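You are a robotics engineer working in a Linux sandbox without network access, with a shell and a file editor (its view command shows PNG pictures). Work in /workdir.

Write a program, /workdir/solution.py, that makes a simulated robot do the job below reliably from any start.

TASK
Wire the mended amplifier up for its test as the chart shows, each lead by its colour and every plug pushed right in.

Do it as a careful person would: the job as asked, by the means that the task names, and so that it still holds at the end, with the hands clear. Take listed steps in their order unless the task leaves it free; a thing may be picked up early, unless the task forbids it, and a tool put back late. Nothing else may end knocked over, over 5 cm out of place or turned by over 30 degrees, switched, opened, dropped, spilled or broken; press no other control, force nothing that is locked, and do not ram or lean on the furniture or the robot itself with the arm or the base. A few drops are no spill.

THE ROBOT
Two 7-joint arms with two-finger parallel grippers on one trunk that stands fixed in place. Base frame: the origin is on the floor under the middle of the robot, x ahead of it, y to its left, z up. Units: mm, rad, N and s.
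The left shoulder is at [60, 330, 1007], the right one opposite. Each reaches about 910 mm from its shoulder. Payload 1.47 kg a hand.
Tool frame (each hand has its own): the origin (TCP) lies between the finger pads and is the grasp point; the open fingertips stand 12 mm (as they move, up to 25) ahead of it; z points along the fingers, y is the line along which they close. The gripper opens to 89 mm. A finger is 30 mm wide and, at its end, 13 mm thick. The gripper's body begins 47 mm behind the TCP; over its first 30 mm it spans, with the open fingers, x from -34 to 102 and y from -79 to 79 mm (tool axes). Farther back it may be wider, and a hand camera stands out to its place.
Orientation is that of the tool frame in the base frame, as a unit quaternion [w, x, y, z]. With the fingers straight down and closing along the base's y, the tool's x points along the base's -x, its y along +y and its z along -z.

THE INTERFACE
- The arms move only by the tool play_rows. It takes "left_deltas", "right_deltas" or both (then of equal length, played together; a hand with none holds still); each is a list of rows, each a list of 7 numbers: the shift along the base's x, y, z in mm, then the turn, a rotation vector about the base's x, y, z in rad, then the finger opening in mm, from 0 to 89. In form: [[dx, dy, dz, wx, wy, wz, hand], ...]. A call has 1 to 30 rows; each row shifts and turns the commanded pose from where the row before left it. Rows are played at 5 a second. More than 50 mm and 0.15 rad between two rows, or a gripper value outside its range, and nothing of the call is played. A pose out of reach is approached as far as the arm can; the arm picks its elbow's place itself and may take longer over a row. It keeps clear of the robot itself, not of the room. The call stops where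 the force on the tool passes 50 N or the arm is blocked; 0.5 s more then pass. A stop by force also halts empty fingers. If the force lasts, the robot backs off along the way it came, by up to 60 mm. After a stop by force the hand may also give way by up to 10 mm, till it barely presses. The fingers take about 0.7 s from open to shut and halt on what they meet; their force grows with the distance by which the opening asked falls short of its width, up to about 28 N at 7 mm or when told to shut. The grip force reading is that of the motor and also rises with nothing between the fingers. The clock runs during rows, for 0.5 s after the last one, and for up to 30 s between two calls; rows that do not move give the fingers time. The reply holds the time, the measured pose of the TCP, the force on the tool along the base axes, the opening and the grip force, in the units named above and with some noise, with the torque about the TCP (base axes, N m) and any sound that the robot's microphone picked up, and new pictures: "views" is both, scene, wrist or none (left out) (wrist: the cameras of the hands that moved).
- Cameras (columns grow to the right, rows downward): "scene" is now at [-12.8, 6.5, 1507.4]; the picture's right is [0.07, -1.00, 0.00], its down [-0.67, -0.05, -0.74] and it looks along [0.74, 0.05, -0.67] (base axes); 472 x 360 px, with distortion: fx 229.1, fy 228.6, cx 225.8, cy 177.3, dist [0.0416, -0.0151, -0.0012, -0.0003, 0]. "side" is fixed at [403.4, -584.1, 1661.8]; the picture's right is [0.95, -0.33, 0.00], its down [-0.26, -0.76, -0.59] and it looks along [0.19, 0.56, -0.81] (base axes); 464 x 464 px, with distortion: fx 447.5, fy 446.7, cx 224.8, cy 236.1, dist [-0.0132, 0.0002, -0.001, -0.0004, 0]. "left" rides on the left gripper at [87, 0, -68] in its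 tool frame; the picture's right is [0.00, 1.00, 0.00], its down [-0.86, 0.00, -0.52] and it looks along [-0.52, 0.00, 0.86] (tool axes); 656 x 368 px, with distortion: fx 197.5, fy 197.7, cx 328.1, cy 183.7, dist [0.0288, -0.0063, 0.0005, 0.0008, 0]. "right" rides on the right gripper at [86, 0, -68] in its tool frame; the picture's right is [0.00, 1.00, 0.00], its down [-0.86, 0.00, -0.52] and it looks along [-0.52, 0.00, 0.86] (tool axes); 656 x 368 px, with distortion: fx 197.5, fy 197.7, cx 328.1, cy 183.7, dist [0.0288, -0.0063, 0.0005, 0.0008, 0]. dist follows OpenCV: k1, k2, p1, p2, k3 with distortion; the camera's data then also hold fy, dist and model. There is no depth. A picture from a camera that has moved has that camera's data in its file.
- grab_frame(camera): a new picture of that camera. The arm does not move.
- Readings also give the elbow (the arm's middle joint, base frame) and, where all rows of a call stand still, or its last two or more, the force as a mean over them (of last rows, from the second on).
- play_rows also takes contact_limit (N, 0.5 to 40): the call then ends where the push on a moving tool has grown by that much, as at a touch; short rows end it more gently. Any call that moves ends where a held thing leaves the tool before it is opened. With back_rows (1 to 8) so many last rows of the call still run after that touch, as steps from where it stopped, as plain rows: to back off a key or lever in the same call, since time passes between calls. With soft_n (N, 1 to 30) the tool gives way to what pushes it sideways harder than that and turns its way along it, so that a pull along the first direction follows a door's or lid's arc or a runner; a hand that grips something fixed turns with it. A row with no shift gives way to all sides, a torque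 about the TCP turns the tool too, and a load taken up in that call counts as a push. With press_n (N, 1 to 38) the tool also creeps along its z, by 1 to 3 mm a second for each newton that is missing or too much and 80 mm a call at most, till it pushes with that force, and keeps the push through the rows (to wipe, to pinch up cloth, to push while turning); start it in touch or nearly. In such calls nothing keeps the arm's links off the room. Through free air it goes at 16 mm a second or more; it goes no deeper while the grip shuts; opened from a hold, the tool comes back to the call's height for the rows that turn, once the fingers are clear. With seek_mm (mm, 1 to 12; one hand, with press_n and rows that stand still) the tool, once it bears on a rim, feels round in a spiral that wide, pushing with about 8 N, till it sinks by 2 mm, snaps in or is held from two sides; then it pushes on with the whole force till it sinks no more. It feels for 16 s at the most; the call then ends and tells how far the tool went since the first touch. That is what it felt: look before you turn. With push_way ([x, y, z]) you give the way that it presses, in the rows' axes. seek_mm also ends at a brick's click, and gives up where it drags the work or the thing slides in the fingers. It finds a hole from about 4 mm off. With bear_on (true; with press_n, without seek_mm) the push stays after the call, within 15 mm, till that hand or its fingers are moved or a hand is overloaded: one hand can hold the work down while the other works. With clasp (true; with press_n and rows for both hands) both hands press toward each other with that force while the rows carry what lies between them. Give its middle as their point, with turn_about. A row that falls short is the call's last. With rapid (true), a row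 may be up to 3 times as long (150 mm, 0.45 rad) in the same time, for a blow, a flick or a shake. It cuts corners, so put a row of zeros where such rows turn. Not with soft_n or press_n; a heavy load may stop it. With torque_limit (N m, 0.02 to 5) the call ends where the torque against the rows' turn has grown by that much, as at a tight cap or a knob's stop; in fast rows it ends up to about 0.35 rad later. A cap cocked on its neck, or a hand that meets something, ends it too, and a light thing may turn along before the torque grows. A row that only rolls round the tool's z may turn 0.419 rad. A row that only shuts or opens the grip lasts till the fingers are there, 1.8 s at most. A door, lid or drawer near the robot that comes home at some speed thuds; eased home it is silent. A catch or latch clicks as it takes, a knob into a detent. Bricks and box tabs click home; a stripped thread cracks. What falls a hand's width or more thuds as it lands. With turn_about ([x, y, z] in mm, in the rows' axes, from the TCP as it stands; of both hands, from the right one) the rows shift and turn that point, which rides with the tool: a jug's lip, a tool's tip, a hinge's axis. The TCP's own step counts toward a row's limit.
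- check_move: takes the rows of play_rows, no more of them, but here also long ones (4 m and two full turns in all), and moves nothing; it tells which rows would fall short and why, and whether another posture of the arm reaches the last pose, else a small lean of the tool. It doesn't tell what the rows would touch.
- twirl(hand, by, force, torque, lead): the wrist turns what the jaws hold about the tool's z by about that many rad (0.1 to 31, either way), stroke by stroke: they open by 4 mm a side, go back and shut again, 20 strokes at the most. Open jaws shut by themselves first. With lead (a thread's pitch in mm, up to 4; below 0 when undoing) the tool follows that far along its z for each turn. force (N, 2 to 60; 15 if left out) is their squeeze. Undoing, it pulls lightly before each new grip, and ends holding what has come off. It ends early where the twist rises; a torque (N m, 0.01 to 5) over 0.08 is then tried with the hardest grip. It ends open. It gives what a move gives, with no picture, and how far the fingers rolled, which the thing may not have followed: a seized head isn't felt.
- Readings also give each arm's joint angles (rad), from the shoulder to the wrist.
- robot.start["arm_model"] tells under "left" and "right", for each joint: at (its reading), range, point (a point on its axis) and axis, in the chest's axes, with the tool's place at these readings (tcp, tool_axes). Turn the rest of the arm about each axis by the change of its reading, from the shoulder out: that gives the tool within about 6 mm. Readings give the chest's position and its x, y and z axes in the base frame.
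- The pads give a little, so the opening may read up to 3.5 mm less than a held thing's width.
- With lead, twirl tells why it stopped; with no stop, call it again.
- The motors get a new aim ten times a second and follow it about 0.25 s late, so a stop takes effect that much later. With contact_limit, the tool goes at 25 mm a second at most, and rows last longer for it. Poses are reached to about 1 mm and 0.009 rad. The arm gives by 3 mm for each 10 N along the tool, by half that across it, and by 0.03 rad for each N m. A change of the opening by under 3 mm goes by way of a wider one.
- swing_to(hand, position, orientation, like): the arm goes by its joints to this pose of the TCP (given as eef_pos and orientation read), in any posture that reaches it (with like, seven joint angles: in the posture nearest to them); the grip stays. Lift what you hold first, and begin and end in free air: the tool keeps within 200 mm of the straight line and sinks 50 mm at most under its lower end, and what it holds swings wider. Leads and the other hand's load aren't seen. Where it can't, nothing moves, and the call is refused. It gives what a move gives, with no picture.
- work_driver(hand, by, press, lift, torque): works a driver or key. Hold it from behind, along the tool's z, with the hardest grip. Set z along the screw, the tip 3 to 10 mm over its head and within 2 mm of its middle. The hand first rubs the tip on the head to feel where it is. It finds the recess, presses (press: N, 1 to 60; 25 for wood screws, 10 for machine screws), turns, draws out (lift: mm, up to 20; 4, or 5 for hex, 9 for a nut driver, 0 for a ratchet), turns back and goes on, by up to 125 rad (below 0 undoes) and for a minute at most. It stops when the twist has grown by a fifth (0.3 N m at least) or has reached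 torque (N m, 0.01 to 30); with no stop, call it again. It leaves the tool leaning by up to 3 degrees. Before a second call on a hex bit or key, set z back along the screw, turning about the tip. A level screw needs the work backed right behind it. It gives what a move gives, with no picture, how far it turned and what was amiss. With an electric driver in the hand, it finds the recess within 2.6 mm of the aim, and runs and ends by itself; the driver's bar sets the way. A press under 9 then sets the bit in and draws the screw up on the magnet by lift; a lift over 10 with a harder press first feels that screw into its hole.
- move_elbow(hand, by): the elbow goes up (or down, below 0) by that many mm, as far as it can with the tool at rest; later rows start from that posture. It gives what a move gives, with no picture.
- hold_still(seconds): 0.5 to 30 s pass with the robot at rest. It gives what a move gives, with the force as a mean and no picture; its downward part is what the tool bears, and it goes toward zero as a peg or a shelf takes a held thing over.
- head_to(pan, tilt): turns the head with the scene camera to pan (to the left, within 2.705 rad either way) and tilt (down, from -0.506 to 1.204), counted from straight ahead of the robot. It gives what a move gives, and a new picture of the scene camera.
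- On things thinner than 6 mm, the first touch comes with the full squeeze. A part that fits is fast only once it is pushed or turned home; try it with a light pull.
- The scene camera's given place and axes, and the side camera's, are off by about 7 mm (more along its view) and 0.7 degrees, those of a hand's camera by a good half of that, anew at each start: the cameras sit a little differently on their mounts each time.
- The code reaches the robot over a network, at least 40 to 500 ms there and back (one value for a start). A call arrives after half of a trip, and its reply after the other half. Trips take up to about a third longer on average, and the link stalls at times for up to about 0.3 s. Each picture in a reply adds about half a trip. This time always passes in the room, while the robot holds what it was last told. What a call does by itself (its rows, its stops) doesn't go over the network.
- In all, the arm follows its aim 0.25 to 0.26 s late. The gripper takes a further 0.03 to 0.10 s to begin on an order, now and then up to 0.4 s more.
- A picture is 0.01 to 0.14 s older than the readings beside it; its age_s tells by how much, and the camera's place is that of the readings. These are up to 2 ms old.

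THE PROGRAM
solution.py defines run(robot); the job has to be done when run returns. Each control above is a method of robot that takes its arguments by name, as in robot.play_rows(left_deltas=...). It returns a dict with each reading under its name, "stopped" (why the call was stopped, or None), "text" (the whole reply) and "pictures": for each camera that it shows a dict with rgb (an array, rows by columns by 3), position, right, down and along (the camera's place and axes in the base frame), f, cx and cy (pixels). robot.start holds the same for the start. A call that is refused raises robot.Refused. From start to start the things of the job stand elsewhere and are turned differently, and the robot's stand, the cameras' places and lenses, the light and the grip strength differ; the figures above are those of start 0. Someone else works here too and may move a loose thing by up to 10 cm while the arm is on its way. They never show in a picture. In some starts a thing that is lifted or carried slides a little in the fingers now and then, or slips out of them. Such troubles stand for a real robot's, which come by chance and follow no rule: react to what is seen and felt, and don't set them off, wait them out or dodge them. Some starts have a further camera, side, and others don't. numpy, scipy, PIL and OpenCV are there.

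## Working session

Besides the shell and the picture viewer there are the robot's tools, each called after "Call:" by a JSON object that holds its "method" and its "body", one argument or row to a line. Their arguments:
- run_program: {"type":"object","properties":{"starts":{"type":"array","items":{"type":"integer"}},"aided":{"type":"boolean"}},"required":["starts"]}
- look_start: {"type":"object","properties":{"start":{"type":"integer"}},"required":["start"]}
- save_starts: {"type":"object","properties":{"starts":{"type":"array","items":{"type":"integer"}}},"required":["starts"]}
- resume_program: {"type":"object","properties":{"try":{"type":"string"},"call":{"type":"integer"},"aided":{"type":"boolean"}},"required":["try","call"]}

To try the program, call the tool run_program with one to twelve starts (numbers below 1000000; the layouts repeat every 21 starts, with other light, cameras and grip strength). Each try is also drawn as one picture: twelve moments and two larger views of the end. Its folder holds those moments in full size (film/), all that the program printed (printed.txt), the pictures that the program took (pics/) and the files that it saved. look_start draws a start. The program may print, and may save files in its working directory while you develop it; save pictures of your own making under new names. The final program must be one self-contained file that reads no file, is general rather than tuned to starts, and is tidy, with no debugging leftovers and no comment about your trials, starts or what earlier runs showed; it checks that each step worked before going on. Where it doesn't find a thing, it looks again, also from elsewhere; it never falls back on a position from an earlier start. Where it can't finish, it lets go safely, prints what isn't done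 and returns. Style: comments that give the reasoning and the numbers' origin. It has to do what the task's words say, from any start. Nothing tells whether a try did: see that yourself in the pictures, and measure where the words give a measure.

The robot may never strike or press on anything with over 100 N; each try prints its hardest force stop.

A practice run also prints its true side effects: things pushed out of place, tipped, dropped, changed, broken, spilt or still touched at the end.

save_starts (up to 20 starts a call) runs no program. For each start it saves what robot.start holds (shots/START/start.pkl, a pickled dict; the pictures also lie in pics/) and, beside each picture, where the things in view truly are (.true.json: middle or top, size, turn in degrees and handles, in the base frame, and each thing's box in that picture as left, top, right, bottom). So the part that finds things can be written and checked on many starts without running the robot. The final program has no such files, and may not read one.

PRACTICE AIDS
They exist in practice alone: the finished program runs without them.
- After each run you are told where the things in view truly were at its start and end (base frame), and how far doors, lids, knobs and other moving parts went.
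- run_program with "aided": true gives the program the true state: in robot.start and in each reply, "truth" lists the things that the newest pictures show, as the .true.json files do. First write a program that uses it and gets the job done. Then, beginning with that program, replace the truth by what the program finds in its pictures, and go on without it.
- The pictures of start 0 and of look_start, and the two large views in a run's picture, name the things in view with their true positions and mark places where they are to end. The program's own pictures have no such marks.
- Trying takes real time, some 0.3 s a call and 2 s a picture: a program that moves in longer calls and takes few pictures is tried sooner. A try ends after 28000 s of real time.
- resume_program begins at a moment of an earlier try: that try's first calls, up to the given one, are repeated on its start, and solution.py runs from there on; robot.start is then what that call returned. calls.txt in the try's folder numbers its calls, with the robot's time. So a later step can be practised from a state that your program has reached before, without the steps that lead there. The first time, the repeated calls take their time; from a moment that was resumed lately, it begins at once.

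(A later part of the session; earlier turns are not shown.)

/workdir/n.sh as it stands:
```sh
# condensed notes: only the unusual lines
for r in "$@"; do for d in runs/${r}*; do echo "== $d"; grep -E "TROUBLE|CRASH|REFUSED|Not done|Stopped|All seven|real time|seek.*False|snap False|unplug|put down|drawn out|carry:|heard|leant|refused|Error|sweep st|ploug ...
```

```bash
cd /workdir; N=14 bash n.sh 022_start4 022_start5[135]; sed 's/ \+/ /g' runs/022_start50/notes.txt | cut -c1-170 | head -90
```

```text
== runs/022_start40
#262 now cost 426 style (0, 20) yaw -165
#266 put down 22 [ 12.2 -415.7 90. ] -117
#335 now cost 412 style (-12, 20) yaw -169
#339 put down 26 [-39.3 360. 90. ] -178
#465 check: bare [] popped False
#467 All seven leads are plugged in as the chart shows.
#467 real time 1258
== runs/022_start42
#192 seek: [-0.6 1. 2.5] False
#442 check: bare [] popped False
#444 All seven leads are plugged in as the chart shows.
#444 real time 1200
== runs/022_start43
#46 push: snap False proud 2.0 F 0.6 w 11.7 [-2.4 3.5 11.8] 2.9 [-7. 4.3 18.1] 1.9
#54 plough stopped [ 0.8 1.3 -0.7] [-0.3, 0.7, 2.1]
#119 seek: [2. 1.2 4.4] False
#210 push: snap False proud 3.8 F 0.0 w 11.7 [-5.5 2.7 13.6] 5.7 [-6.4 2.7 17.5] 4.6 [-4.1 2.7 18.3] 3.8
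#222 seek: [-1.5 0.7 4.2] False
#424 seek: [-2.3 1. 4.3] False
#467 check: bare [] popped False
#469 All seven leads are plugged in as the chart shows.
#469 real time 1373
== runs/022_start44
#73 seek: [ 2.3 -0.9 3.9] False
#132 seek: [ 0.2 -0.9 3.9] False
#135 push: snap True proud 1.3 F -0.2 w 11.6 [-2.9 -1.6 11.1] 1.2* [-6.6 -4.2 18.7] 1.1*
#139 ['heard: pop']
#142 sweep stopped [-18.2 27.1 0.7] [0.1, -1.8, -0.9]
#182 push: snap True proud 1.5 F 1.0 w 11.7 [-4.4 -3. 13.1] 1.8 [-2.1 -3. 16.3] 1.5* [-5. -2.4 19.6] 1.5*
#186 ['heard: pop']
#469 check: bare [] popped False
#471 All seven leads are plugged in as the chart shows.
#471 real time 1243
== runs/022_start45
#43 seek: [ 3.3 -0.3 6.9] False
#47 push: snap False proud 4.8 F 1.9 w 11.7 [-9.5 3.1 15.4] 5.9 [-9.4 2.9 19. ] 5.1 [-7.3 2.4 18.5] 5.1
#61 push: snap False proud 3.3 F -0.2 w 11.8 [-8.6 4.1 16. ] 3.4 [-8. 4.1 20. ] 3.2
#75 push: snap False proud 3.3 F 0.7 w 11.8 [-7.7 2.9 15.1] 3.3 [-4.9 2.2 18.8] 2.9
#240 push: snap False proud 2.6 F -2.4 w 11.6 [-0.3 0. 10.5] 5.1 [-3.9 1.6 15.3] 2.6 [-2.1 0.6 17.1] 2.1 [-2.2 -0.7 19.3] 2.0
#252 seek: [-1.1 -0.1 2.9] False
#255 push: snap False proud 2.0 F 1.3 w 11.5 [-4.3 0.8 13.4] 2.5 [-4.6 0.4 18.6] 1.8
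#472 seek: [2.5 0.4 6.6] False
#476 push: snap False proud 5.6 F 0.4 w 11.7 [-10.1 6.1 17.3] 6.4 [-9.1 6.3 17.9] 6.0 [-5. 4.1 17.7] 5.8
#483 sweep stopped [-17.7 -28.3 1.3] [0.2, 1.5, -0.1]
#492 push: snap False proud 3.1 F -4.2 w 11.7 [-6.5 4.3 9.4] 5.2 [-6.5 3.3 13.9] 3.0 [-7.6 5.2 19. ] 2.7
#507 push: snap False proud 1.9 F 2.0 w 11.4 [-6.4 3.2 9.2] 4.5 [-6.9 3.3 14.2] 1.9 [-7.6 4.1 19.3] 1.6
#514 sweep stopped [-18. -28. 1.2] [-1.4, 1.4, 1.2]
#522 push: snap False proud 2.3 F 3.8 w 11.5 [-4.8 4.6 14.9] 2.8 [-5.3 5. 17.8] 2.3
== runs/022_start47
#134 push: snap True proud 1.7 F -0.2 w 12.2 [-4.5 -1.6 9.5] 4.8 [-4.4 -0.9 14.3] 1.6 [-6.9 -2.5 19.7] 1.3*
#138 ['heard: pop']
#333 now cost 420 style (-12, 20) yaw 170
#337 put down 44 [ 10.7 478.7 90. ] 119
#424 seek: [-3.2 -0.3 5.5] False
#466 check: bare [] popped False
#468 All seven leads are plugged in as the chart shows.
#468 real time 1327
== runs/022_start48
#267 now cost 432 style (-12, 20) yaw -150
#271 put down 39 [-79.5 300. 90. ] -178
#383 seek: [ 0.6 -1.3 3.2] False
#443 seek: [ 0.2 -1.6 4.2] False
#458 check: bare [] popped False
#460 All seven leads are plugged in as the chart shows.
#460 real time 1254
== runs/022_start49
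#135 seek: [ 3.6 -0.5 5.2] False
#255 seek: [-1.1 -0.2 6.4] False
#258 push: snap False proud 4.7 F 2.7 w 11.4 [-3.7 0.8 16.3] 5.6 [-2.2 0.9 18.1] 5.1
#287 TROUBLE green lead: the fingers did not close on one plug
#295 now cost 439 style (-12, 2) yaw 169
#299 put down 19 [-123.2 227.7 90. ] -137
#328 seek: [ 3.3 -0.6 5.3] False
#356 seek: [ 4. -0.4 3.8] False
#386 seek: [ 4. -0.9 4. ] False
#445 seek: [ 4.5 -0.8 5.5] False
#488 check: bare [] popped False
#490 All seven leads are plugged in as the chart shows.
#490 real time 1320
== runs/022_start51
#190 seek: [ 3.3 -0.1 2. ] False
#261 now cost 412 style (-12, 20) yaw -151
#265 put down 23 [ 10.9 -419.3 90. ] -145
#406 seek: [-1.9 -0.1 4.4] False
#448 check: bare [] popped False
#450 All seven leads are plugged in as the chart shows.
#450 real time 1210
== runs/022_start53
#104 seek: [0.2 0.7 4.3] False
#194 seek: [-1. 0.7 4.4] False
#228 push: snap False proud 2.2 F 2.6 w 11.7 [-6.5 -2.1 13.6] 2.8 [-7.5 -3.6 19.4] 1.9
#235 sweep stopped [-16.6 28.6 2.3] [-0.2, -0.8, 1.3]
#281 now cost 416 style (-12, 20) yaw -173
#285 put down 22 [ 9.7 -420.4 90. ] -127
#398 seek: [-0.4 0.5 4.3] False
#471 check: bare [] popped False
#473 All seven leads are plugged in as the chart shows.
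#473 real time 1351
== runs/022_start55
#246 seek: [-0.8 0.1 5.6] False
#316 now cost 457 style (-12, 10) yaw 166
#320 put down 32 [-88.7 330.8 90. ] 175
#411 push: snap False proud 3.0 F 0.5 w 11.5 [-7.3 4.5 10.1] 6.2 [-5.1 4.5 14.6] 4.9 [-4.4 3.9 17. ] 4.0 [-4.4 3.5 19.4] 3.2
#418 sweep stopped [-16.7 -27.7 1.3] [0.4, 1.0, -0.2]
#466 check: bare [] popped False
#468 All seven leads are plugged in as the chart shows.
#468 real time 1296
#20 bench [670.5 10. 741.9] -0.01 error 0.06
#20 chart [array([216. , 43. , -14.5]), array([217., 42., -14.])] True
#20 red [(565,-32,747.4 y87 d0 s0.93), (617,-34,747.4 y86 d0 s0.87)]
#20 yellow [(559,-108,747.4 y88 d0 s0.97), (610,-112,747.4 y87 d0 s0.97)]
#20 green [(721,380,747.4 y-152 d0 s0.98), (746,334,747.4 y-152 d0 s0.97)]
#20 blue [(596,230,747.4 y-100 d0 s0.98), (545,241,747.4 y-100 d0 s0.97)]
#20 purple [(784,-352,747.4 y-154 d0 s0.97), (761,-305,747.4 y-154 d0 s0.97)]
#20 white [(651,523,747.4 y-159 d0 s0.96), (672,475,747.4 y-159 d0 s0.95)]
#20 black [(615,-454,747.4 y174 d0 s0.96), (619,-402,747.4 y174 d0 s0.95)]
#22 red look [-105.8 -41.9] [(565,-30,747.4 y87 d0 s0.89), (617,-34,747.4 y86 d0 s0.85)]
#22 left takes (565,-30,747.4 y87 d0 s0.89) cost 7 style (8.0, 20.0) yaw 87
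#28 measured (565,-30,746.9 y87 d2 s0.88) low -1.0
#28 now cost 12 style (8.0, 20.0) yaw 87
#31 take: past 5.3 width 11.4 shoulder [-19.4 0. 24.4] angle 8.1
#31 trail at [-143. 155. 0.]
#40 gauge -2.4 F [1.3 0. 0.1]
#44 entry: off [0.6 0.8 2.8] left 11.2 F [ 0.8 -0.4 0.4]
#48 push: snap False proud 5.6 F 0.4 w 11.4 [-6.9 2.3 13.7] 8.8 [-3.2 -0.4 14.3] 5.7 [-6.4 2.3 19.4] 5.5
#54 gauge -0.9 F [ 0.2 -0.4 1. ]
#59 entry: off [-1.2 -0.4 2.9] left 15.0 F [0.3 0.6 0.7]
#60 seek: [-2.4 -0.2 5.7] False
#65 push: snap True proud 0.2 F 0.4 w 11.3 [-6.1 3.4 16.3] 5.2 [-6.6 1.6 16. ] 1.7* [-4.7 0.1 16.7] 0.4* [-4.3 1.4 17.8] 0.3*
#68 DONE amplifier V+
#72 red look [-108. 120.] []
#74 red look [-90. 200.] []
#76 red look [-90. 0.] []
#78 red look [ 0. 420.] []
#82 red look [ -90. -200.] []
#84 red look [ -0. -420.] []
#84 rearrange inf tug inf anew 550
#92 ['heard: pop']
#94 trail at [-143. 155. 0.]
#102 gauge 2.2 F [ 0. -0.8 1. ]
#106 entry: off [-0.3 0.6 2.9] left 12.2 F [-1.9 -0.7 -0.3]
#107 seek: [ 1.3 -0.6 3.7] False
#111 push: snap True proud -0.3 F 9.0 w 11.6 [ 0.5 9.2 15.5] -0.2* [ 1.2 8.3 16.2] -0.3* [ 1.2 6.9 16.7] -0.3*
#114 DONE amplifier V+
#118 red look [-108. 120.] []
#120 red look [-90. 200.] []
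#122 red look [-90. 0.] [(634,89,747.4 y-125 d0 s0.75)]
#124 red look [ 0. 420.] []
#128 red look [ -90. -200.] [(634,104,747.4 y-109 d0 s0.86)]
#128 rearrange inf tug inf anew 700
#136 ['heard: pop']
#138 trail at [-143. -65. 0.]
#146 gauge -0.8 F [ 0.7 -1.1 1.7]
#150 entry: off [-0.6 -1.3 2.8] left 14.8 F [1.2 0.5 1.5]
#151 seek: [-2.9 -0.3 4.5] False
#155 push: snap True proud 0.3 F 0.1 w 11.6 [-5.7 -0.2 13. ] 1.6 [-3.7 -0.9 15.9] 0.3* [-2.9 0.8 19.5] 0.2*
#158 DONE amplifier V+
#162 red look [-108. -30.] []
#166 red look [-90. 0.] []
#170 red look [ -90. -200.] []
#174 red look [-90. 200.] []
#178 red look [ -0. -420.] []
#182 red look [ 0. 420.] []
#182 rearrange inf tug inf anew 850
#188 ['heard: pop']
#190 trail at [-143. 155. 0.]
#198 gauge 1.0 F [ 0.4 -0.7 0.8]
#202 entry: off [ 0.2 -0. 2.5] left 15.1 F [-1.6 0.1 0. ]
#203 seek: [-3.2 -0.5 4.7] False
#206 push: snap True proud -0.0 F 2.4 w 11.8 [-5.3 2.6 10.7] 0.7* [-7.1 2.8 16.6] -0.1*
#209 DONE amplifier V+
#213 red look [-108. 120.] []
#215 red look [-90. 200.] []
#217 red look [-90. 0.] []
#219 red look [ 0. 420.] []
#223 red look [ -90. -200.] []
#225 red look [ -0. -420.] []
#225 rearrange inf tug inf anew 1000
#233 ['heard: pop']
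#235 trail at [-143. -65. 0.]
#243 gauge 0.9 F [-0.3 0.1 0.9]
#247 entry: off [ 0.7 -0.4 3.4] left 14.8 F [0.2 0. 0.5]
#248 seek: [-3. -0.3 3.9] False
#251 push: snap True proud 0.0 F 0.1 w 11.4 [-2.5 -0.2 11.1] 2.2 [-3.7 0. 15.7] -0.0*
#254 DONE amplifier V+
#258 red look [-108. -30.] []
#262 red look [-90. 0.] []
#266 red look [ -90. -200.] []
#270 red look [-90. 200.] []
#274 red look [ -0. -420.] []
#278 red look [ 0. 420.] []
#278 rearrange inf tug inf anew 1150
#284 ['heard: pop']
#286 trail at [-143. 155. 0.]
#294 gauge -0.0 F [-0.1 -0.1 0.4]
#298 entry: off [-0.1 0.7 2.3] left 14.9 F [-0.2 0. 1.3]
#299 seek: [-3. -0.4 4. ] False
```

```bash
cd /workdir && sed 's/ \+/ /g' runs/022_start50/notes.txt | grep -vE "gauge|entry|seek|look .*\[\]$|push: snap True|pop" | cut -c1-150 | sed -n '30,175p'; cat pics.py
```

```text
#235 trail at [-143. -65. 0.]
#254 DONE amplifier V+
#278 rearrange inf tug inf anew 1150
#286 trail at [-143. 155. 0.]
#306 DONE amplifier V+
#322 rearrange inf tug inf anew 1300
#332 trail at [-143. -65. 0.]
#381 DONE amplifier V+
#405 rearrange inf tug inf anew 1450
#413 trail at [-143. 155. 0.]
#429 push: snap False proud 5.5 F -1.8 w 11.7 [-9.4 3.5 11.8] 5.3 [-7.6 3.3 16.3] 4.9 [-3.9 3.3 19.5] 4.8
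#443 push: snap False proud 2.2 F 1.2 w 11.6 [-4. 0.9 11.9] 2.2 [-8.1 1.8 20.6] 2.0
#476 TROUBLE red lead: the plug did not go in
#477 put down 28 [-71.3 31.2 130. ] -172
#486 red look [-93.8 28. ] [(602,43,747.4 y-169 d0 s0.81)]
#486 left takes (602,43,747.4 y-169 d0 s0.81) cost 382 style (8.0, 20.0) yaw -169
#490 measured (603,43,754.7 y-168 d19 s0.77) low 1.3
#490 now cost 406 style (8.0, 20.0) yaw -168
#492 take: past -0.2 width 22.0 shoulder [-19.2 0. 29.9] angle 18.5
#494 TROUBLE red lead: the fingers did not close on one plug
#498 red look [-68.4 32.9] [(594,35,747.4 y-165 d0 s0.83)]
#498 rearrange 646.0 tug inf anew inf
#498 left takes (594,35,747.4 y-165 d0 s0.83) cost 646 style (12, 8) yaw 15
#502 measured (595,35,750.1 y-165 d15 s0.87) low -1.4
#502 now cost 640 style (0, 10) yaw -165
#505 take: past 9.3 width 12.3 shoulder [-9.5 0. 19.6] angle 15.0
#506 put down 20 [-130.3 -60.6 90. ] -116
#515 red look [-137.6 -74.6] [(561,55,747.4 y167 d0 s0.96), (542,-55,747.4 y-168 d0 s0.86)]
#515 left takes (561,55,747.4 y167 d0 s0.96) cost 64 style (8.0, 20.0) yaw 167
#521 measured (559,55,747.4 y168 d-0 s0.97) low -0.1
#521 now cost 68 style (8.0, 20.0) yaw 168
#524 take: past 5.0 width 11.7 shoulder [-20.5 -0. 25.2] angle 8.2
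#524 trail at [-143. -65. 0.]
#542 DONE amplifier V+
#546 red look [-108. -30.] [(639,44,747.4 y100 d0 s0.73)]
#550 red look [-90. 0.] [(638,43,747.4 y96 d0 s0.93)]
#550 rearrange inf tug inf anew 1750
#558 trail at [-143. 155. 0.]
#579 DONE amplifier V+
#583 red look [-108. 120.] [(639,48,747.4 y93 d0 s0.92)]
#583 rearrange inf tug inf anew 1900
#591 trail at [-143. -65. 0.]
#611 DONE amplifier V+
#615 red look [-108. -30.] [(639,44,747.4 y105 d0 s0.66)]
#619 red look [-90. 0.] [(638,43,747.4 y100 d0 s0.92)]
#619 rearrange inf tug inf anew 2050
#627 trail at [-143. 155. 0.]
#646 DONE amplifier V+
#662 rearrange inf tug inf anew 2200
#672 trail at [-143. -65. 0.]
#691 DONE amplifier V+
#699 red look [-90. 0.] [(640,41,747.4 y104 d0 s0.71)]
#707 red look [-90. 200.] [(640,35,747.4 y99 d0 s0.77)]
#715 rearrange inf tug inf anew 2350
#723 trail at [-143. 155. 0.]
#758 DONE amplifier V+
#774 rearrange inf tug inf anew 2500
#784 trail at [-143. -65. 0.]
#803 DONE amplifier V+
#819 red look [-90. 200.] [(639,37,747.4 y99 d0 s0.76)]
#827 rearrange inf tug inf anew 2650
#835 trail at [-143. 155. 0.]
#855 DONE amplifier V+
#871 rearrange inf tug inf anew 2800
#881 trail at [-143. -65. 0.]
#901 DONE amplifier V+
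#905 red look [-108. -30.] [(632,45,747.4 y110 d0 s0.92)]
#905 rearrange inf tug inf anew 2950
#915 trail at [-143. 155. 0.]
#934 DONE amplifier V+
#938 blue look [-74.7 220.2] [(543,243,747.4 y-102 d0 s0.97), (596,231,747.4 y-100 d0 s0.96)]
#938 left takes (543,243,747.4 y-102 d0 s0.97) cost 24 style (8.0, 20.0) yaw -102
#942 measured (543,242,747.8 y-101 d-1 s0.97) low 0.1
#942 now cost 24 style (8.0, 20.0) yaw -101
#945 take: past 5.1 width 11.5 shoulder [-20.2 -0. 25.1] angle 8.2
#945 trail at [-143. 125. 0.]
#963 DONE amplifier SPK+
#967 blue look [-108. 90.] [(566,109,747.4 y117 d0 s0.97)]
#967 right takes (566,109,747.4 y117 d0 s0.97) cost -25 style (8.0, 20.0) yaw 117
#973 measured (567,109,751.9 y117 d15 s0.97) low 0.2
#973 now cost -28 style (8.0, 20.0) yaw 117
#976 take: past 9.6 width 12.1 shoulder [-18.3 -0. 19.2] angle 15.2
#976 throw back from [-101.8 95.1 24.7] side 1.0
#993 DONE meter A
#997 black look [ -55.2 -464.1] [(615,-455,747.4 y175 d0 s0.95), (620,-403,747.4 y174 d0 s0.92)]
#997 right takes (615,-455,747.4 y175 d0 s0.95) cost 8 style (8.0, 20.0) yaw 175
#1001 measured (614,-455,747.4 y175 d-0 s0.91) low -0.1
#1001 now cost 8 style (8.0, 20.0) yaw 175
#1004 take: past 5.0 width 11.4 shoulder [-21.2 0. 25.1] angle 7.9
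#1004 trail at [-143. 185. 0.]
#1022 push: snap False proud 2.8 F -2.4 w 11.4 [-6.3 -3.2 8.5] 5.0 [-6.7 -4.3 13.2] 2.9 [-5.2 -1.9 16.1] 2.4 [-4.5 -1.1 18.2] 2.3
#1039 push: snap False proud 3.0 F -3.4 w 11.7 [-6. -3.4 7.8] 5.6 [-7.1 -4.3 13.6] 4.1 [-7.6 -5.2 18. ] 2.7 [-2.9 -1.2 15.8] 2.6 [-5.7 -3.4 20. ] 2.4
#1055 push: snap False proud 2.9 F -0.4 w 11.6 [-3.1 -2.8 7.1] 5.3 [-6.3 -4.3 14.3] 2.9 [-7. -3.7 16.8] 2.5 [-4.1 -2.3 17.8] 2.4
#1073 DONE amplifier GND
#1077 black look [-108. 150.] [(578,138,747.4 y110 d0 s0.92)]
#1077 left takes (578,138,747.4 y110 d0 s0.92) cost -32 style (8.0, 20.0) yaw 110
#1081 measured (578,138,747.4 y110 d0 s0.81) low 0.0
#1081 now cost -6 style (8.0, 20.0) yaw 110
#1084 take: past 5.1 width 12.4 shoulder [-20.4 -0. 24.9] angle 8.3
#1084 throw back from [-91.1 119.1 27.3] side 1.0
#1100 DONE supply 0 V
#1104 yellow look [-111.5 -118.5] [(573,-111,747.4 y76 d0 s0.96), (610,-112,747.4 y86 d0 s0.96), (554,-201,747.4 y82 d0 s0.68), (607,-165,747.4 y89 d0
#1104 left takes (573,-111,747.4 y76 d0 s0.96) cost 7 style (8.0, 20.0) yaw 76
#1110 measured (572,-110,747.3 y76 d-2 s0.94) low -0.4
#1110 now cost 7 style (8.0, 20.0) yaw 76
#1113 take: past 5.2 width 11.5 shoulder [-20. 0. 24.6] angle 8.0
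#1113 trail at [-143. 215. 0.]
#1132 DONE amplifier IN
#1136 yellow look [-108. 180.] [(576,178,747.4 y120 d0 s0.92)]
#1136 left takes (576,178,747.4 y120 d0 s0.92) cost -80 style (8.0, 20.0) yaw 120
#1140 measured (576,178,748.4 y120 d-0 s0.94) low 0.9
#1140 now cost -81 style (8.0, 20.0) yaw 120
#1143 take: past 5.2 width 12.4 shoulder [-19.3 0. 24.6] angle 8.2
#1143 throw back from [-90.9 161.8 27.2] side 1.0
#1159 DONE generator OUT
#1163 purple look [ 113.2 -361.8] [(784,-351,747.4 y-154 d0 s0.96), (762,-305,747.4 y-154 d0 s0.96)]
#1163 right takes (762,-305,747.4 y-154 d0 s0.96) cost 422 style (-12, 10) yaw -154
#1167 measured (762,-305,748.3 y-154 d-2 s0.94) low 0.4
#1167 now cost 422 style (-12, 10) yaw -154
#1170 take: past 5.1 width 11.5 shoulder [-7.7 -0. 21.2] angle -12.0
#1171 put down 20 [ 1.5 -398.3 90. ] -136
#1180 purple look [ -0.8 -399.1] [(681,-378,747.4 y-132 d0 s0.94), (767,-410,747.4 y-104 d0 s0.93)]
#1180 right takes (681,-378,747.4 y-132 d0 s0.94) cost -12 style (8.0, 20.0) yaw -132
#1184 measured (681,-378,747.9 y-132 d-2 s0.91) low 0.1
#1184 now cost -12 style (8.0, 20.0) yaw -132
#1187 take: past 5.5 width 11.7 shoulder [-19.2 0. 24. ] angle 7.6
#1187 trail at [-143. -215. 0.]
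#1218 push: snap False proud 1.8 F 4.6 w 12.0 [-4.2 -4.8 15. ] 2.7 [-5.3 -5.6 17.8] 1.9
#1236 DONE amplifier SPK-
#1240 purple look [-108. -180.] [(542,-147,747.4 y-127 d0 s0.97)]
#1240 right takes (542,-147,747.4 y-127 d0 s0.97) cost -60 style (8.0, 20.0) yaw -127
#1244 measured (542,-147,748.6 y-127 d-1 s0.96) low 0.9
#1244 now cost -60 style (8.0, 20.0) yaw -127
#1247 take: past 5.2 width 12.4 shoulder [-19.4 0. 24.5] angle 7.8
#1247 throw back from [-124.4 -150.9 27.2] side -1.0
#1266 DONE speaker -
#1270 green look [ 50.7 370.1] [(746,335,747.4 y-151 d0 s0.97), (721,380,747.4 y-151 d0 s0.97)]
#1270 left takes (721,380,747.4 y-151 d0 s0.97) cost 23 style (8.0, 20.0) yaw -151
#1274 measured (722,380,748.1 y-151 d-2 s0.97) low 0.2
#1274 now cost 24 style (8.0, 20.0) yaw -151
#1277 take: past 5.1 width 11.6 shoulder [-21.2 0. 24.9] angle 7.9
#1277 trail at [-143. 185. 0.]
#1293 push: snap False proud 2.8 F 1.1 w 11.6 [-5.1 3.4 15.9] 3.0 [-5.4 2.3 17.4] 2.5 [-3.3 1.6 19. ] 2.4
#1311 DONE amplifier COM
#1315 green look [-108. 150.] [(568,171,747.4 y119 d0 s0.97)]
#1315 left takes (568,171,747.4 y119 d0 s0.97) cost -69 style (8.0, 20.0) yaw 119
from off import *
# pics.py run call...  : pictures by Spy call number
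run=sys.argv[1]; L=pickle.load(open(f'runs/{run}/log.pkl','rb')); ims=[]
for a in sys.argv[2:]:
    if a.startswith('@'): run=a[1:]; L=pickle.load(open(f'runs/{run}/log.pkl','rb')); continue
    n=int(a)
    while not L[n][2].get('pictures'): n+=1
    im=rgb(list(L[n][2]['pictures'].values())[-1]); cv2.putText(im,f'{run} #{n}',(5,18),0,0.6,(255,255,0),1); ims.append(im)
montage('a',ims,2)
```

```bash
cd /workdir && python3 pics.py 022_start50 22 72 162 550 905 @020_start8 72; sed 's/ \+/ /g' runs/022_start50/notes.txt | grep -vE "gauge|entry|seek|look .*\[\]$|push: snap True" | cut -c1-140 | awk -F'[# ]' '$2>1340' | head -70
```

```text
#1344 white look [-19.4 513. ] [(652,522,747.4 y-158 d0 s0.96), (671,473,747.4 y-159 d0 s0.95)]
#1344 left takes (652,522,747.4 y-158 d0 s0.96) cost 50 style (8.0, 20.0) yaw -158
#1348 measured (653,522,748.8 y-158 d-1 s0.94) low 1.0
#1348 now cost 50 style (8.0, 20.0) yaw -158
#1351 take: past 5.2 width 11.6 shoulder [-19.9 -0. 24.8] angle 7.8
#1351 trail at [-143. -235. 0.]
#1373 ['heard: pop']
#1387 DONE meter COM
#1391 white look [-108. -200.] [(568,-171,747.4 y-119 d0 s0.96)]
#1391 right takes (568,-171,747.4 y-119 d0 s0.96) cost -68 style (8.0, 20.0) yaw -119
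#1395 measured (568,-170,749.1 y-119 d-2 s0.93) low 1.2
#1395 now cost -68 style (8.0, 20.0) yaw -119
#1398 take: past 5.2 width 12.5 shoulder [-19.2 -0. 25.4] angle 8.3
#1398 throw back from [ -96. -175.4 27.2] side -1.0
#1414 DONE speaker +
#1422 check: bare [] popped False
#1426 red look [-108. 120.] [(632,17,747.4 y131 d0 s0.77)]
#1428 red look [-90. 200.] [(632,10,747.4 y124 d0 s0.83)]
#1428 rearrange inf tug inf anew inf
#1428 unplug amplifier IN
#1434 ['heard: pop']
#1436 put down 27 [-124.8 67. 130. ] -127
#1437 drawn out [-173. 2.2 130. ] [1.8, 0.4, -0.2]
#1446 red look [-38. 0.4] [(630,22,747.4 y139 d0 s0.80)]
#1448 red look [-90. 0.] [(634,22,747.4 y147 d0 s0.69)]
#1450 red look [-90. 200.] [(632,11,747.4 y124 d0 s0.83)]
#1450 rearrange inf tug inf anew inf
#1450 unplug amplifier COM
#1456 ['heard: pop']
#1458 put down 65 [-121.9 153.4 130. ] -157
#1460 drawn out [-267.2 92.1 130. ] [1.7, 0.1, -0.4]
#1486 rearrange inf tug inf anew 400
#1494 ['heard: pop']
#1496 trail at [-143. 255. 0.]
#1517 DONE amplifier V+
#1533 rearrange inf tug inf anew 550
#1541 ['heard: pop']
#1543 trail at [-143. 215. 0.]
#1559 push: snap False proud 2.9 F 2.0 w 11.7 [-2.8 -0.4 14.4] 4.1 [-2.6 1. 18.6] 2.9
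#1575 push: snap False proud 3.2 F 1.7 w 11.8 [-4.8 2.4 8.1] 5.3 [-6.3 3.2 16.6] 3.9 [-0.1 2.1 16.9] 4.0 [-2.8 1.6 21.9] 3.2
#1589 push: snap False proud 2.6 F 3.1 w 12.2 [-1.9 -1.3 12.3] 4.2 [-2.9 -0.8 19.4] 2.7
#1604 push: snap False proud 3.9 F 1.4 w 12.3 [-1.6 -2. 8. ] 5.0 [-1.3 -2.4 16.8] 4.0 [-3.6 -1.3 19.8] 3.9
#1609 TROUBLE red lead: the plug did not go in
#1610 put down 34 [-102.3 -25.9 130. ] -152
#1619 red look [-122.9 -35.2] [(589,13,747.4 y-173 d0 s0.69)]
#1623 red look [-90. 0.] [(588,13,747.4 y-174 d0 s0.69)]
#1639 left takes (588,13,747.4 y-174 d0 s0.69) cost 364 style (8.0, 20.0) yaw -174
#1643 measured (588,13,748.4 y-173 d3 s0.61) low 0.1
#1643 now cost 375 style (8.0, 20.0) yaw -173
#1646 take: past 5.0 width 11.4 shoulder [-19.7 -0. 25. ] angle 8.4
#1646 trail at [-143. -125. 0.]
#1647 ['heard: thud']
#1663 push: snap False proud 6.2 F 1.5 w 11.4 [-8.9 3.8 17.9] 7.4 [-6.5 3. 17.5] 6.9 [-4.7 3.3 18.9] 6.6
#1677 push: snap False proud 1.9 F -0.9 w 11.7 [-5.1 2.3 11.8] 2.2 [-7.3 4.1 18.7] 1.9
#1697 DONE amplifier V+
#1721 rearrange inf tug inf anew 850
#1727 ['heard: pop']
#1729 trail at [-143. 175. 0.]
#1732 carry: stopped in row 2 (left hand): the force on the tool passed its limit at 60 N (the readings are from after the stop); the comman
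#1732 TROUBLE red lead: the plug was not carried to its place
#1733 put down 82 [-88.1 206.8 396.6] 22
#1747 red look [-90. 200.] [(578,168,747.4 y155 d0 s0.66)]
#1751 red look [-90. 0.] [(579,169,747.4 y163 d0 s0.68)]
#1757 rearrange 645.0 tug inf anew inf
#1757 left takes (579,169,747.4 y163 d0 s0.68) cost 645 style (-12, 20) yaw 163
#1763 measured (579,168,749.4 y173 d54 s0.62) low -17.9
#1763 now cost 248 style (8.0, 20.0) yaw 173
#1766 take: past 7.5 width 0.1 shoulder [-13.6 -0. 29.3] angle 54.2
#1768 TROUBLE red lead: the fingers did not close on one plug
#1774 red look [-90. 200.] [(581,170,747.4 y163 d0 s0.66)]
```

View /workdir/v/a.png

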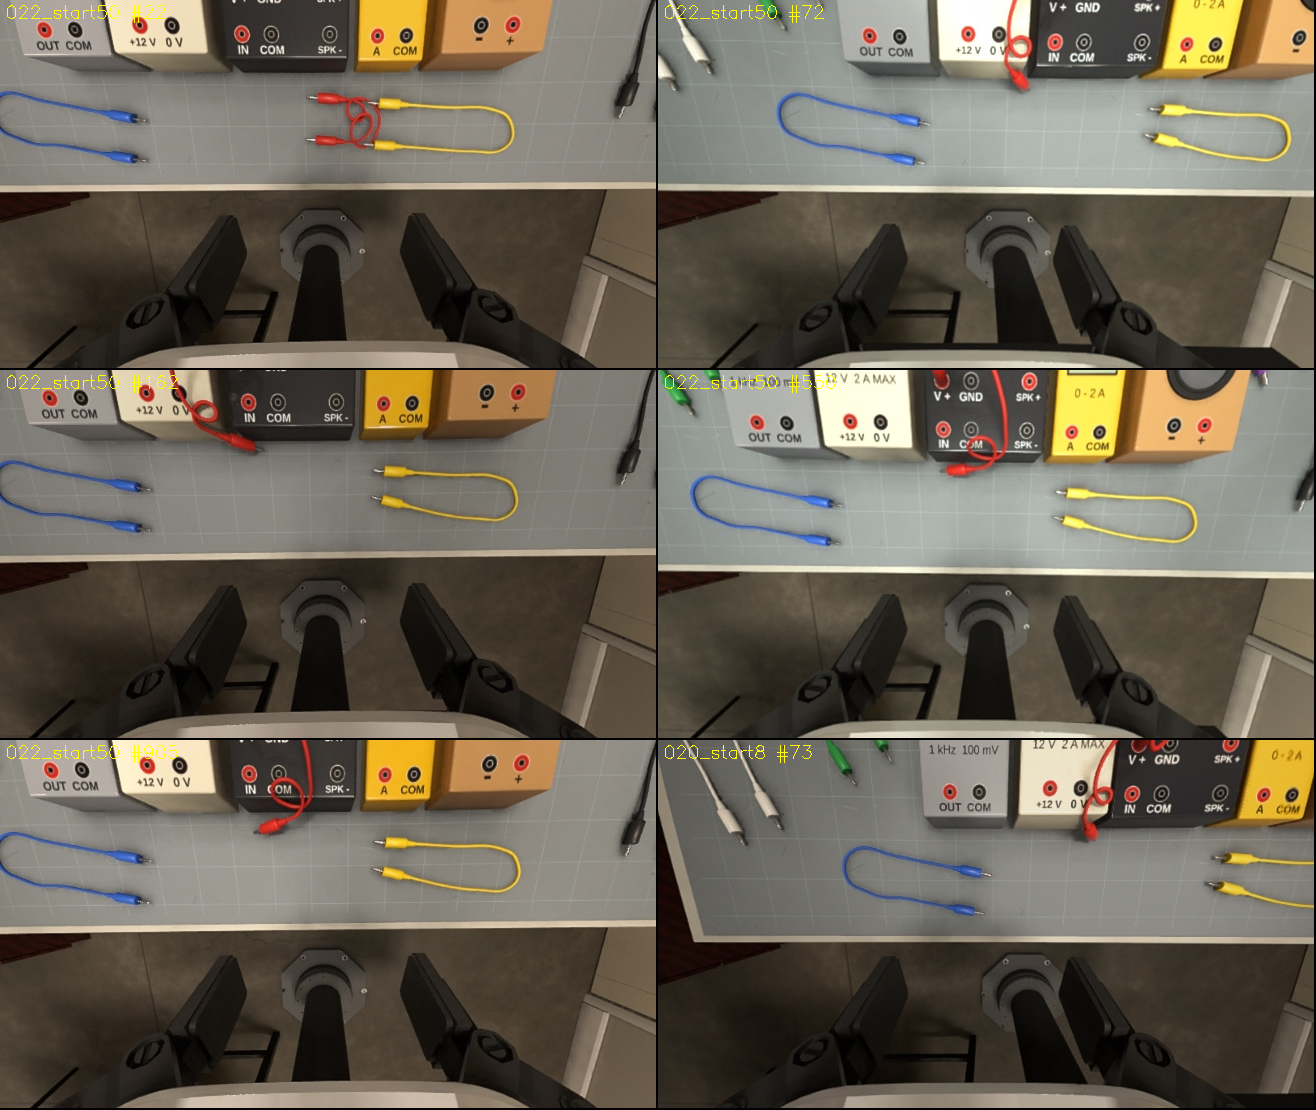

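```bash
cd /workdir && ls -d runs/*start{8,29,50}; sed 's/ \+/ /g' runs/020_start8/notes.txt | grep -vE "gauge|entry|seek|look .*\[\]$|push: snap True" | cut -c1-140 | sed -n '10,42p'; echo; sed 's/ \+/ /g' runs/021_start29/notes.txt | grep -vE "gauge|entry|seek|look .*\[\]$|push: snap True" | cut -c1-140 | sed -n '10,62p'
```

```text
runs/009_start8
runs/020_start8
runs/021_start29
runs/022_start50
#21 red look [-105.7 -40.2] [(566,-32,747.6 y87 d0 s0.90), (617,-36,747.6 y86 d0 s0.86)]
#21 left takes (566,-32,747.6 y87 d0 s0.90) cost -5 style (8.0, 20.0) yaw 87
#27 measured (564,-30,747.0 y87 d-0 s0.88) low -0.6
#27 now cost -1 style (8.0, 20.0) yaw 87
#30 take: past 5.3 width 11.7 shoulder [-19.3 0. 24.5] angle 8.0
#30 trail at [-143. 155. 0.]
#48 push: snap False proud 2.4 F 1.1 w 11.7 [-5.7 1.9 12.6] 6.3 [-8.4 3. 15.5] 4.3 [-5.6 1.1 16.5] 2.7 [-2.7 0.7 19.3] 2.4
#67 DONE amplifier V+
#83 rearrange inf inf None
#83 unplug amplifier V+
#91 ['heard: pop']
#93 put down 30 [-101.3 30.9 130. ] -174
#102 red look [-126.1 29.2] [(562,41,747.6 y-177 d0 s0.66)]
#104 red look [-90. 0.] [(562,41,747.6 y-176 d0 s0.68), (586,58,747.6 y-70 d0 s0.65)]
#106 red look [-90. 200.] [(564,40,747.6 y-179 d0 s0.68)]
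#118 left takes (564,40,747.6 y-179 d0 s0.68) cost 416 style (8.0, 20.0) yaw -179
#124 measured (564,41,749.5 y-177 d1 s0.70) low 1.5
#124 now cost 383 style (8.0, 20.0) yaw -177
#126 take: past -6.5 width 22.0 shoulder [-18.4 -0. 36.3] angle 8.0
#128 TROUBLE red lead: the fingers did not close on one plug
#134 red look [-90. 0.] [(563,41,747.6 y-176 d0 s0.66)]
#136 red look [-90. 200.] [(564,40,747.6 y-179 d0 s0.67)]
#148 rearrange 867.0 inf (613,106,744.1 y154 d0 s1.00)
#148 left takes (564,40,747.6 y-179 d0 s0.67) cost 867 style (-12, 2) yaw -179
#154 measured (564,41,749.5 y-177 d1 s0.69) low 1.6
#154 now cost 833 style (0, 10) yaw -177
#157 take: past 5.2 width 12.5 shoulder [-9.6 -0. 19.8] angle -0.1
#158 put down 50 [-130.4 155.4 90. ] 94
#167 red look [-131.3 165.4] [(559,94,747.6 y-118 d0 s0.96), (537,155,747.6 y84 d0 s0.91), (533,110,747.6 y-93 d0 s0.71)]
#167 left takes (537,155,747.6 y84 d0 s0.91) cost 14 style (8.0, 20.0) yaw 84
#171 measured (537,155,747.5 y85 d3 s0.76) low -0.9
#171 now cost 57 style (8.0, 20.0) yaw 85
#173 take: past -1.1 width 22.0 shoulder [-18.1 0. 30.7] angle 7.8

#20 coiled
#22 red look [-104.9 -40.9] [(564,-31,747.4 y87 d0 s0.90), (616,-34,747.4 y86 d0 s0.86)]
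#22 coiled
#22 left takes (564,-31,747.4 y87 d0 s0.90) cost -33 style (8.0, 20.0) yaw 87
#28 measured (564,-31,746.7 y87 d-0 s0.89) low -0.7
#28 now cost -30 style (8.0, 20.0) yaw 87
#31 take: past 5.2 width 11.6 shoulder [-19.9 -0. 24.8] angle 8.2
#31 trail at [-143. -35. 0.]
#49 DONE supply +12 V
#53 red look [-108. 0.] [(619,168,747.4 y-141 d0 s0.88)]
#53 rearrange 528.0 inf None
#53 left takes (619,168,747.4 y-141 d0 s0.88) cost 528 style (-32, 14) yaw -141
#57 measured (619,168,758.4 y38 d28 s0.14) low 0.7
#57 TROUBLE red lead: the plug is not where it was seen
#61 red look [-51. 157.8] [(620,163,747.4 y-150 d0 s0.65)]
#63 red look [-90. 200.] [(620,159,747.4 y-161 d0 s0.75)]
#65 red look [-90. -0.] [(617,167,747.4 y-140 d0 s0.90)]
#65 rearrange 1139.0 inf (681,184,743.9 y-180 d0 s1.00)
#65 left takes (617,167,747.4 y-140 d0 s0.90) cost 1139 style (-32, 14) yaw -140
#69 measured (620,169,763.9 y32 d34 s0.29) low 3.6
#69 TROUBLE red lead: the plug is not where it was seen
#73 red look [-52.8 157.3] [(684,183,747.4 y4 d0 s0.66), (620,163,747.4 y-150 d0 s0.66)]
#75 red look [-90. 200.] [(620,159,747.4 y-161 d0 s0.74)]
#77 red look [-90. -0.] [(617,167,747.4 y-140 d0 s0.90)]
#77 rearrange 1739.0 inf (684,184,743.9 y-178 d0 s1.00)
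#77 unplug supply +12 V
#83 ['heard: pop']
#85 put down 42 [-105.5 -22.5 130. ] -121
#95 red look [-118.7 -44.6] [(570,-17,747.4 y-133 d0 s0.91), (559,10,747.4 y-101 d0 s0.81)]
#95 coiled
#95 left takes (570,-17,747.4 y-133 d0 s0.91) cost 116 style (8.0, 20.0) yaw -133
#101 measured (571,-17,747.7 y-133 d-1 s0.86) low 0.1
#101 now cost 125 style (8.0, 20.0) yaw -133
#103 take: past -3.9 width 22.0 shoulder [-19.4 0. 33.7] angle 7.9
#105 TROUBLE red lead: the fingers did not close on one plug
#107 coiled
#109 red look [-99.4 -27.2] [(570,-17,747.4 y-135 d0 s0.91), (559,11,747.4 y-101 d0 s0.80)]
#109 coiled
#109 left takes (559,11,747.4 y-101 d0 s0.80) cost 146 style (8.0, 20.0) yaw -101
#115 measured (559,11,747.4 y-101 d0 s0.72) low 0.0
#115 now cost 170 style (8.0, 20.0) yaw -101
#117 take: past 2.0 width 22.0 shoulder [-18.8 -0. 27.7] angle 8.0
#119 TROUBLE red lead: the fingers did not close on one plug
#121 coiled
#123 red look [-99.3 -26.7] [(572,-16,747.4 y-138 d0 s0.90), (555,12,747.4 y-106 d0 s0.86)]
#123 coiled
#123 rearrange 628.0 949.0 (602,55,743.9 y144 d0 s1.00)
#123 left takes (572,-16,747.4 y-138 d0 s0.90) cost 628 style (8.0, 20.0) yaw -138
#129 measured (572,-16,747.8 y-137 d-1 s0.87) low 0.1
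#129 now cost 633 style (8.0, 20.0) yaw -137
#131 take: past 0.7 width 22.0 shoulder [-19.8 -0. 29.1] angle 7.9
#133 TROUBLE red lead: the fingers did not close on one plug
#135 coiled
```

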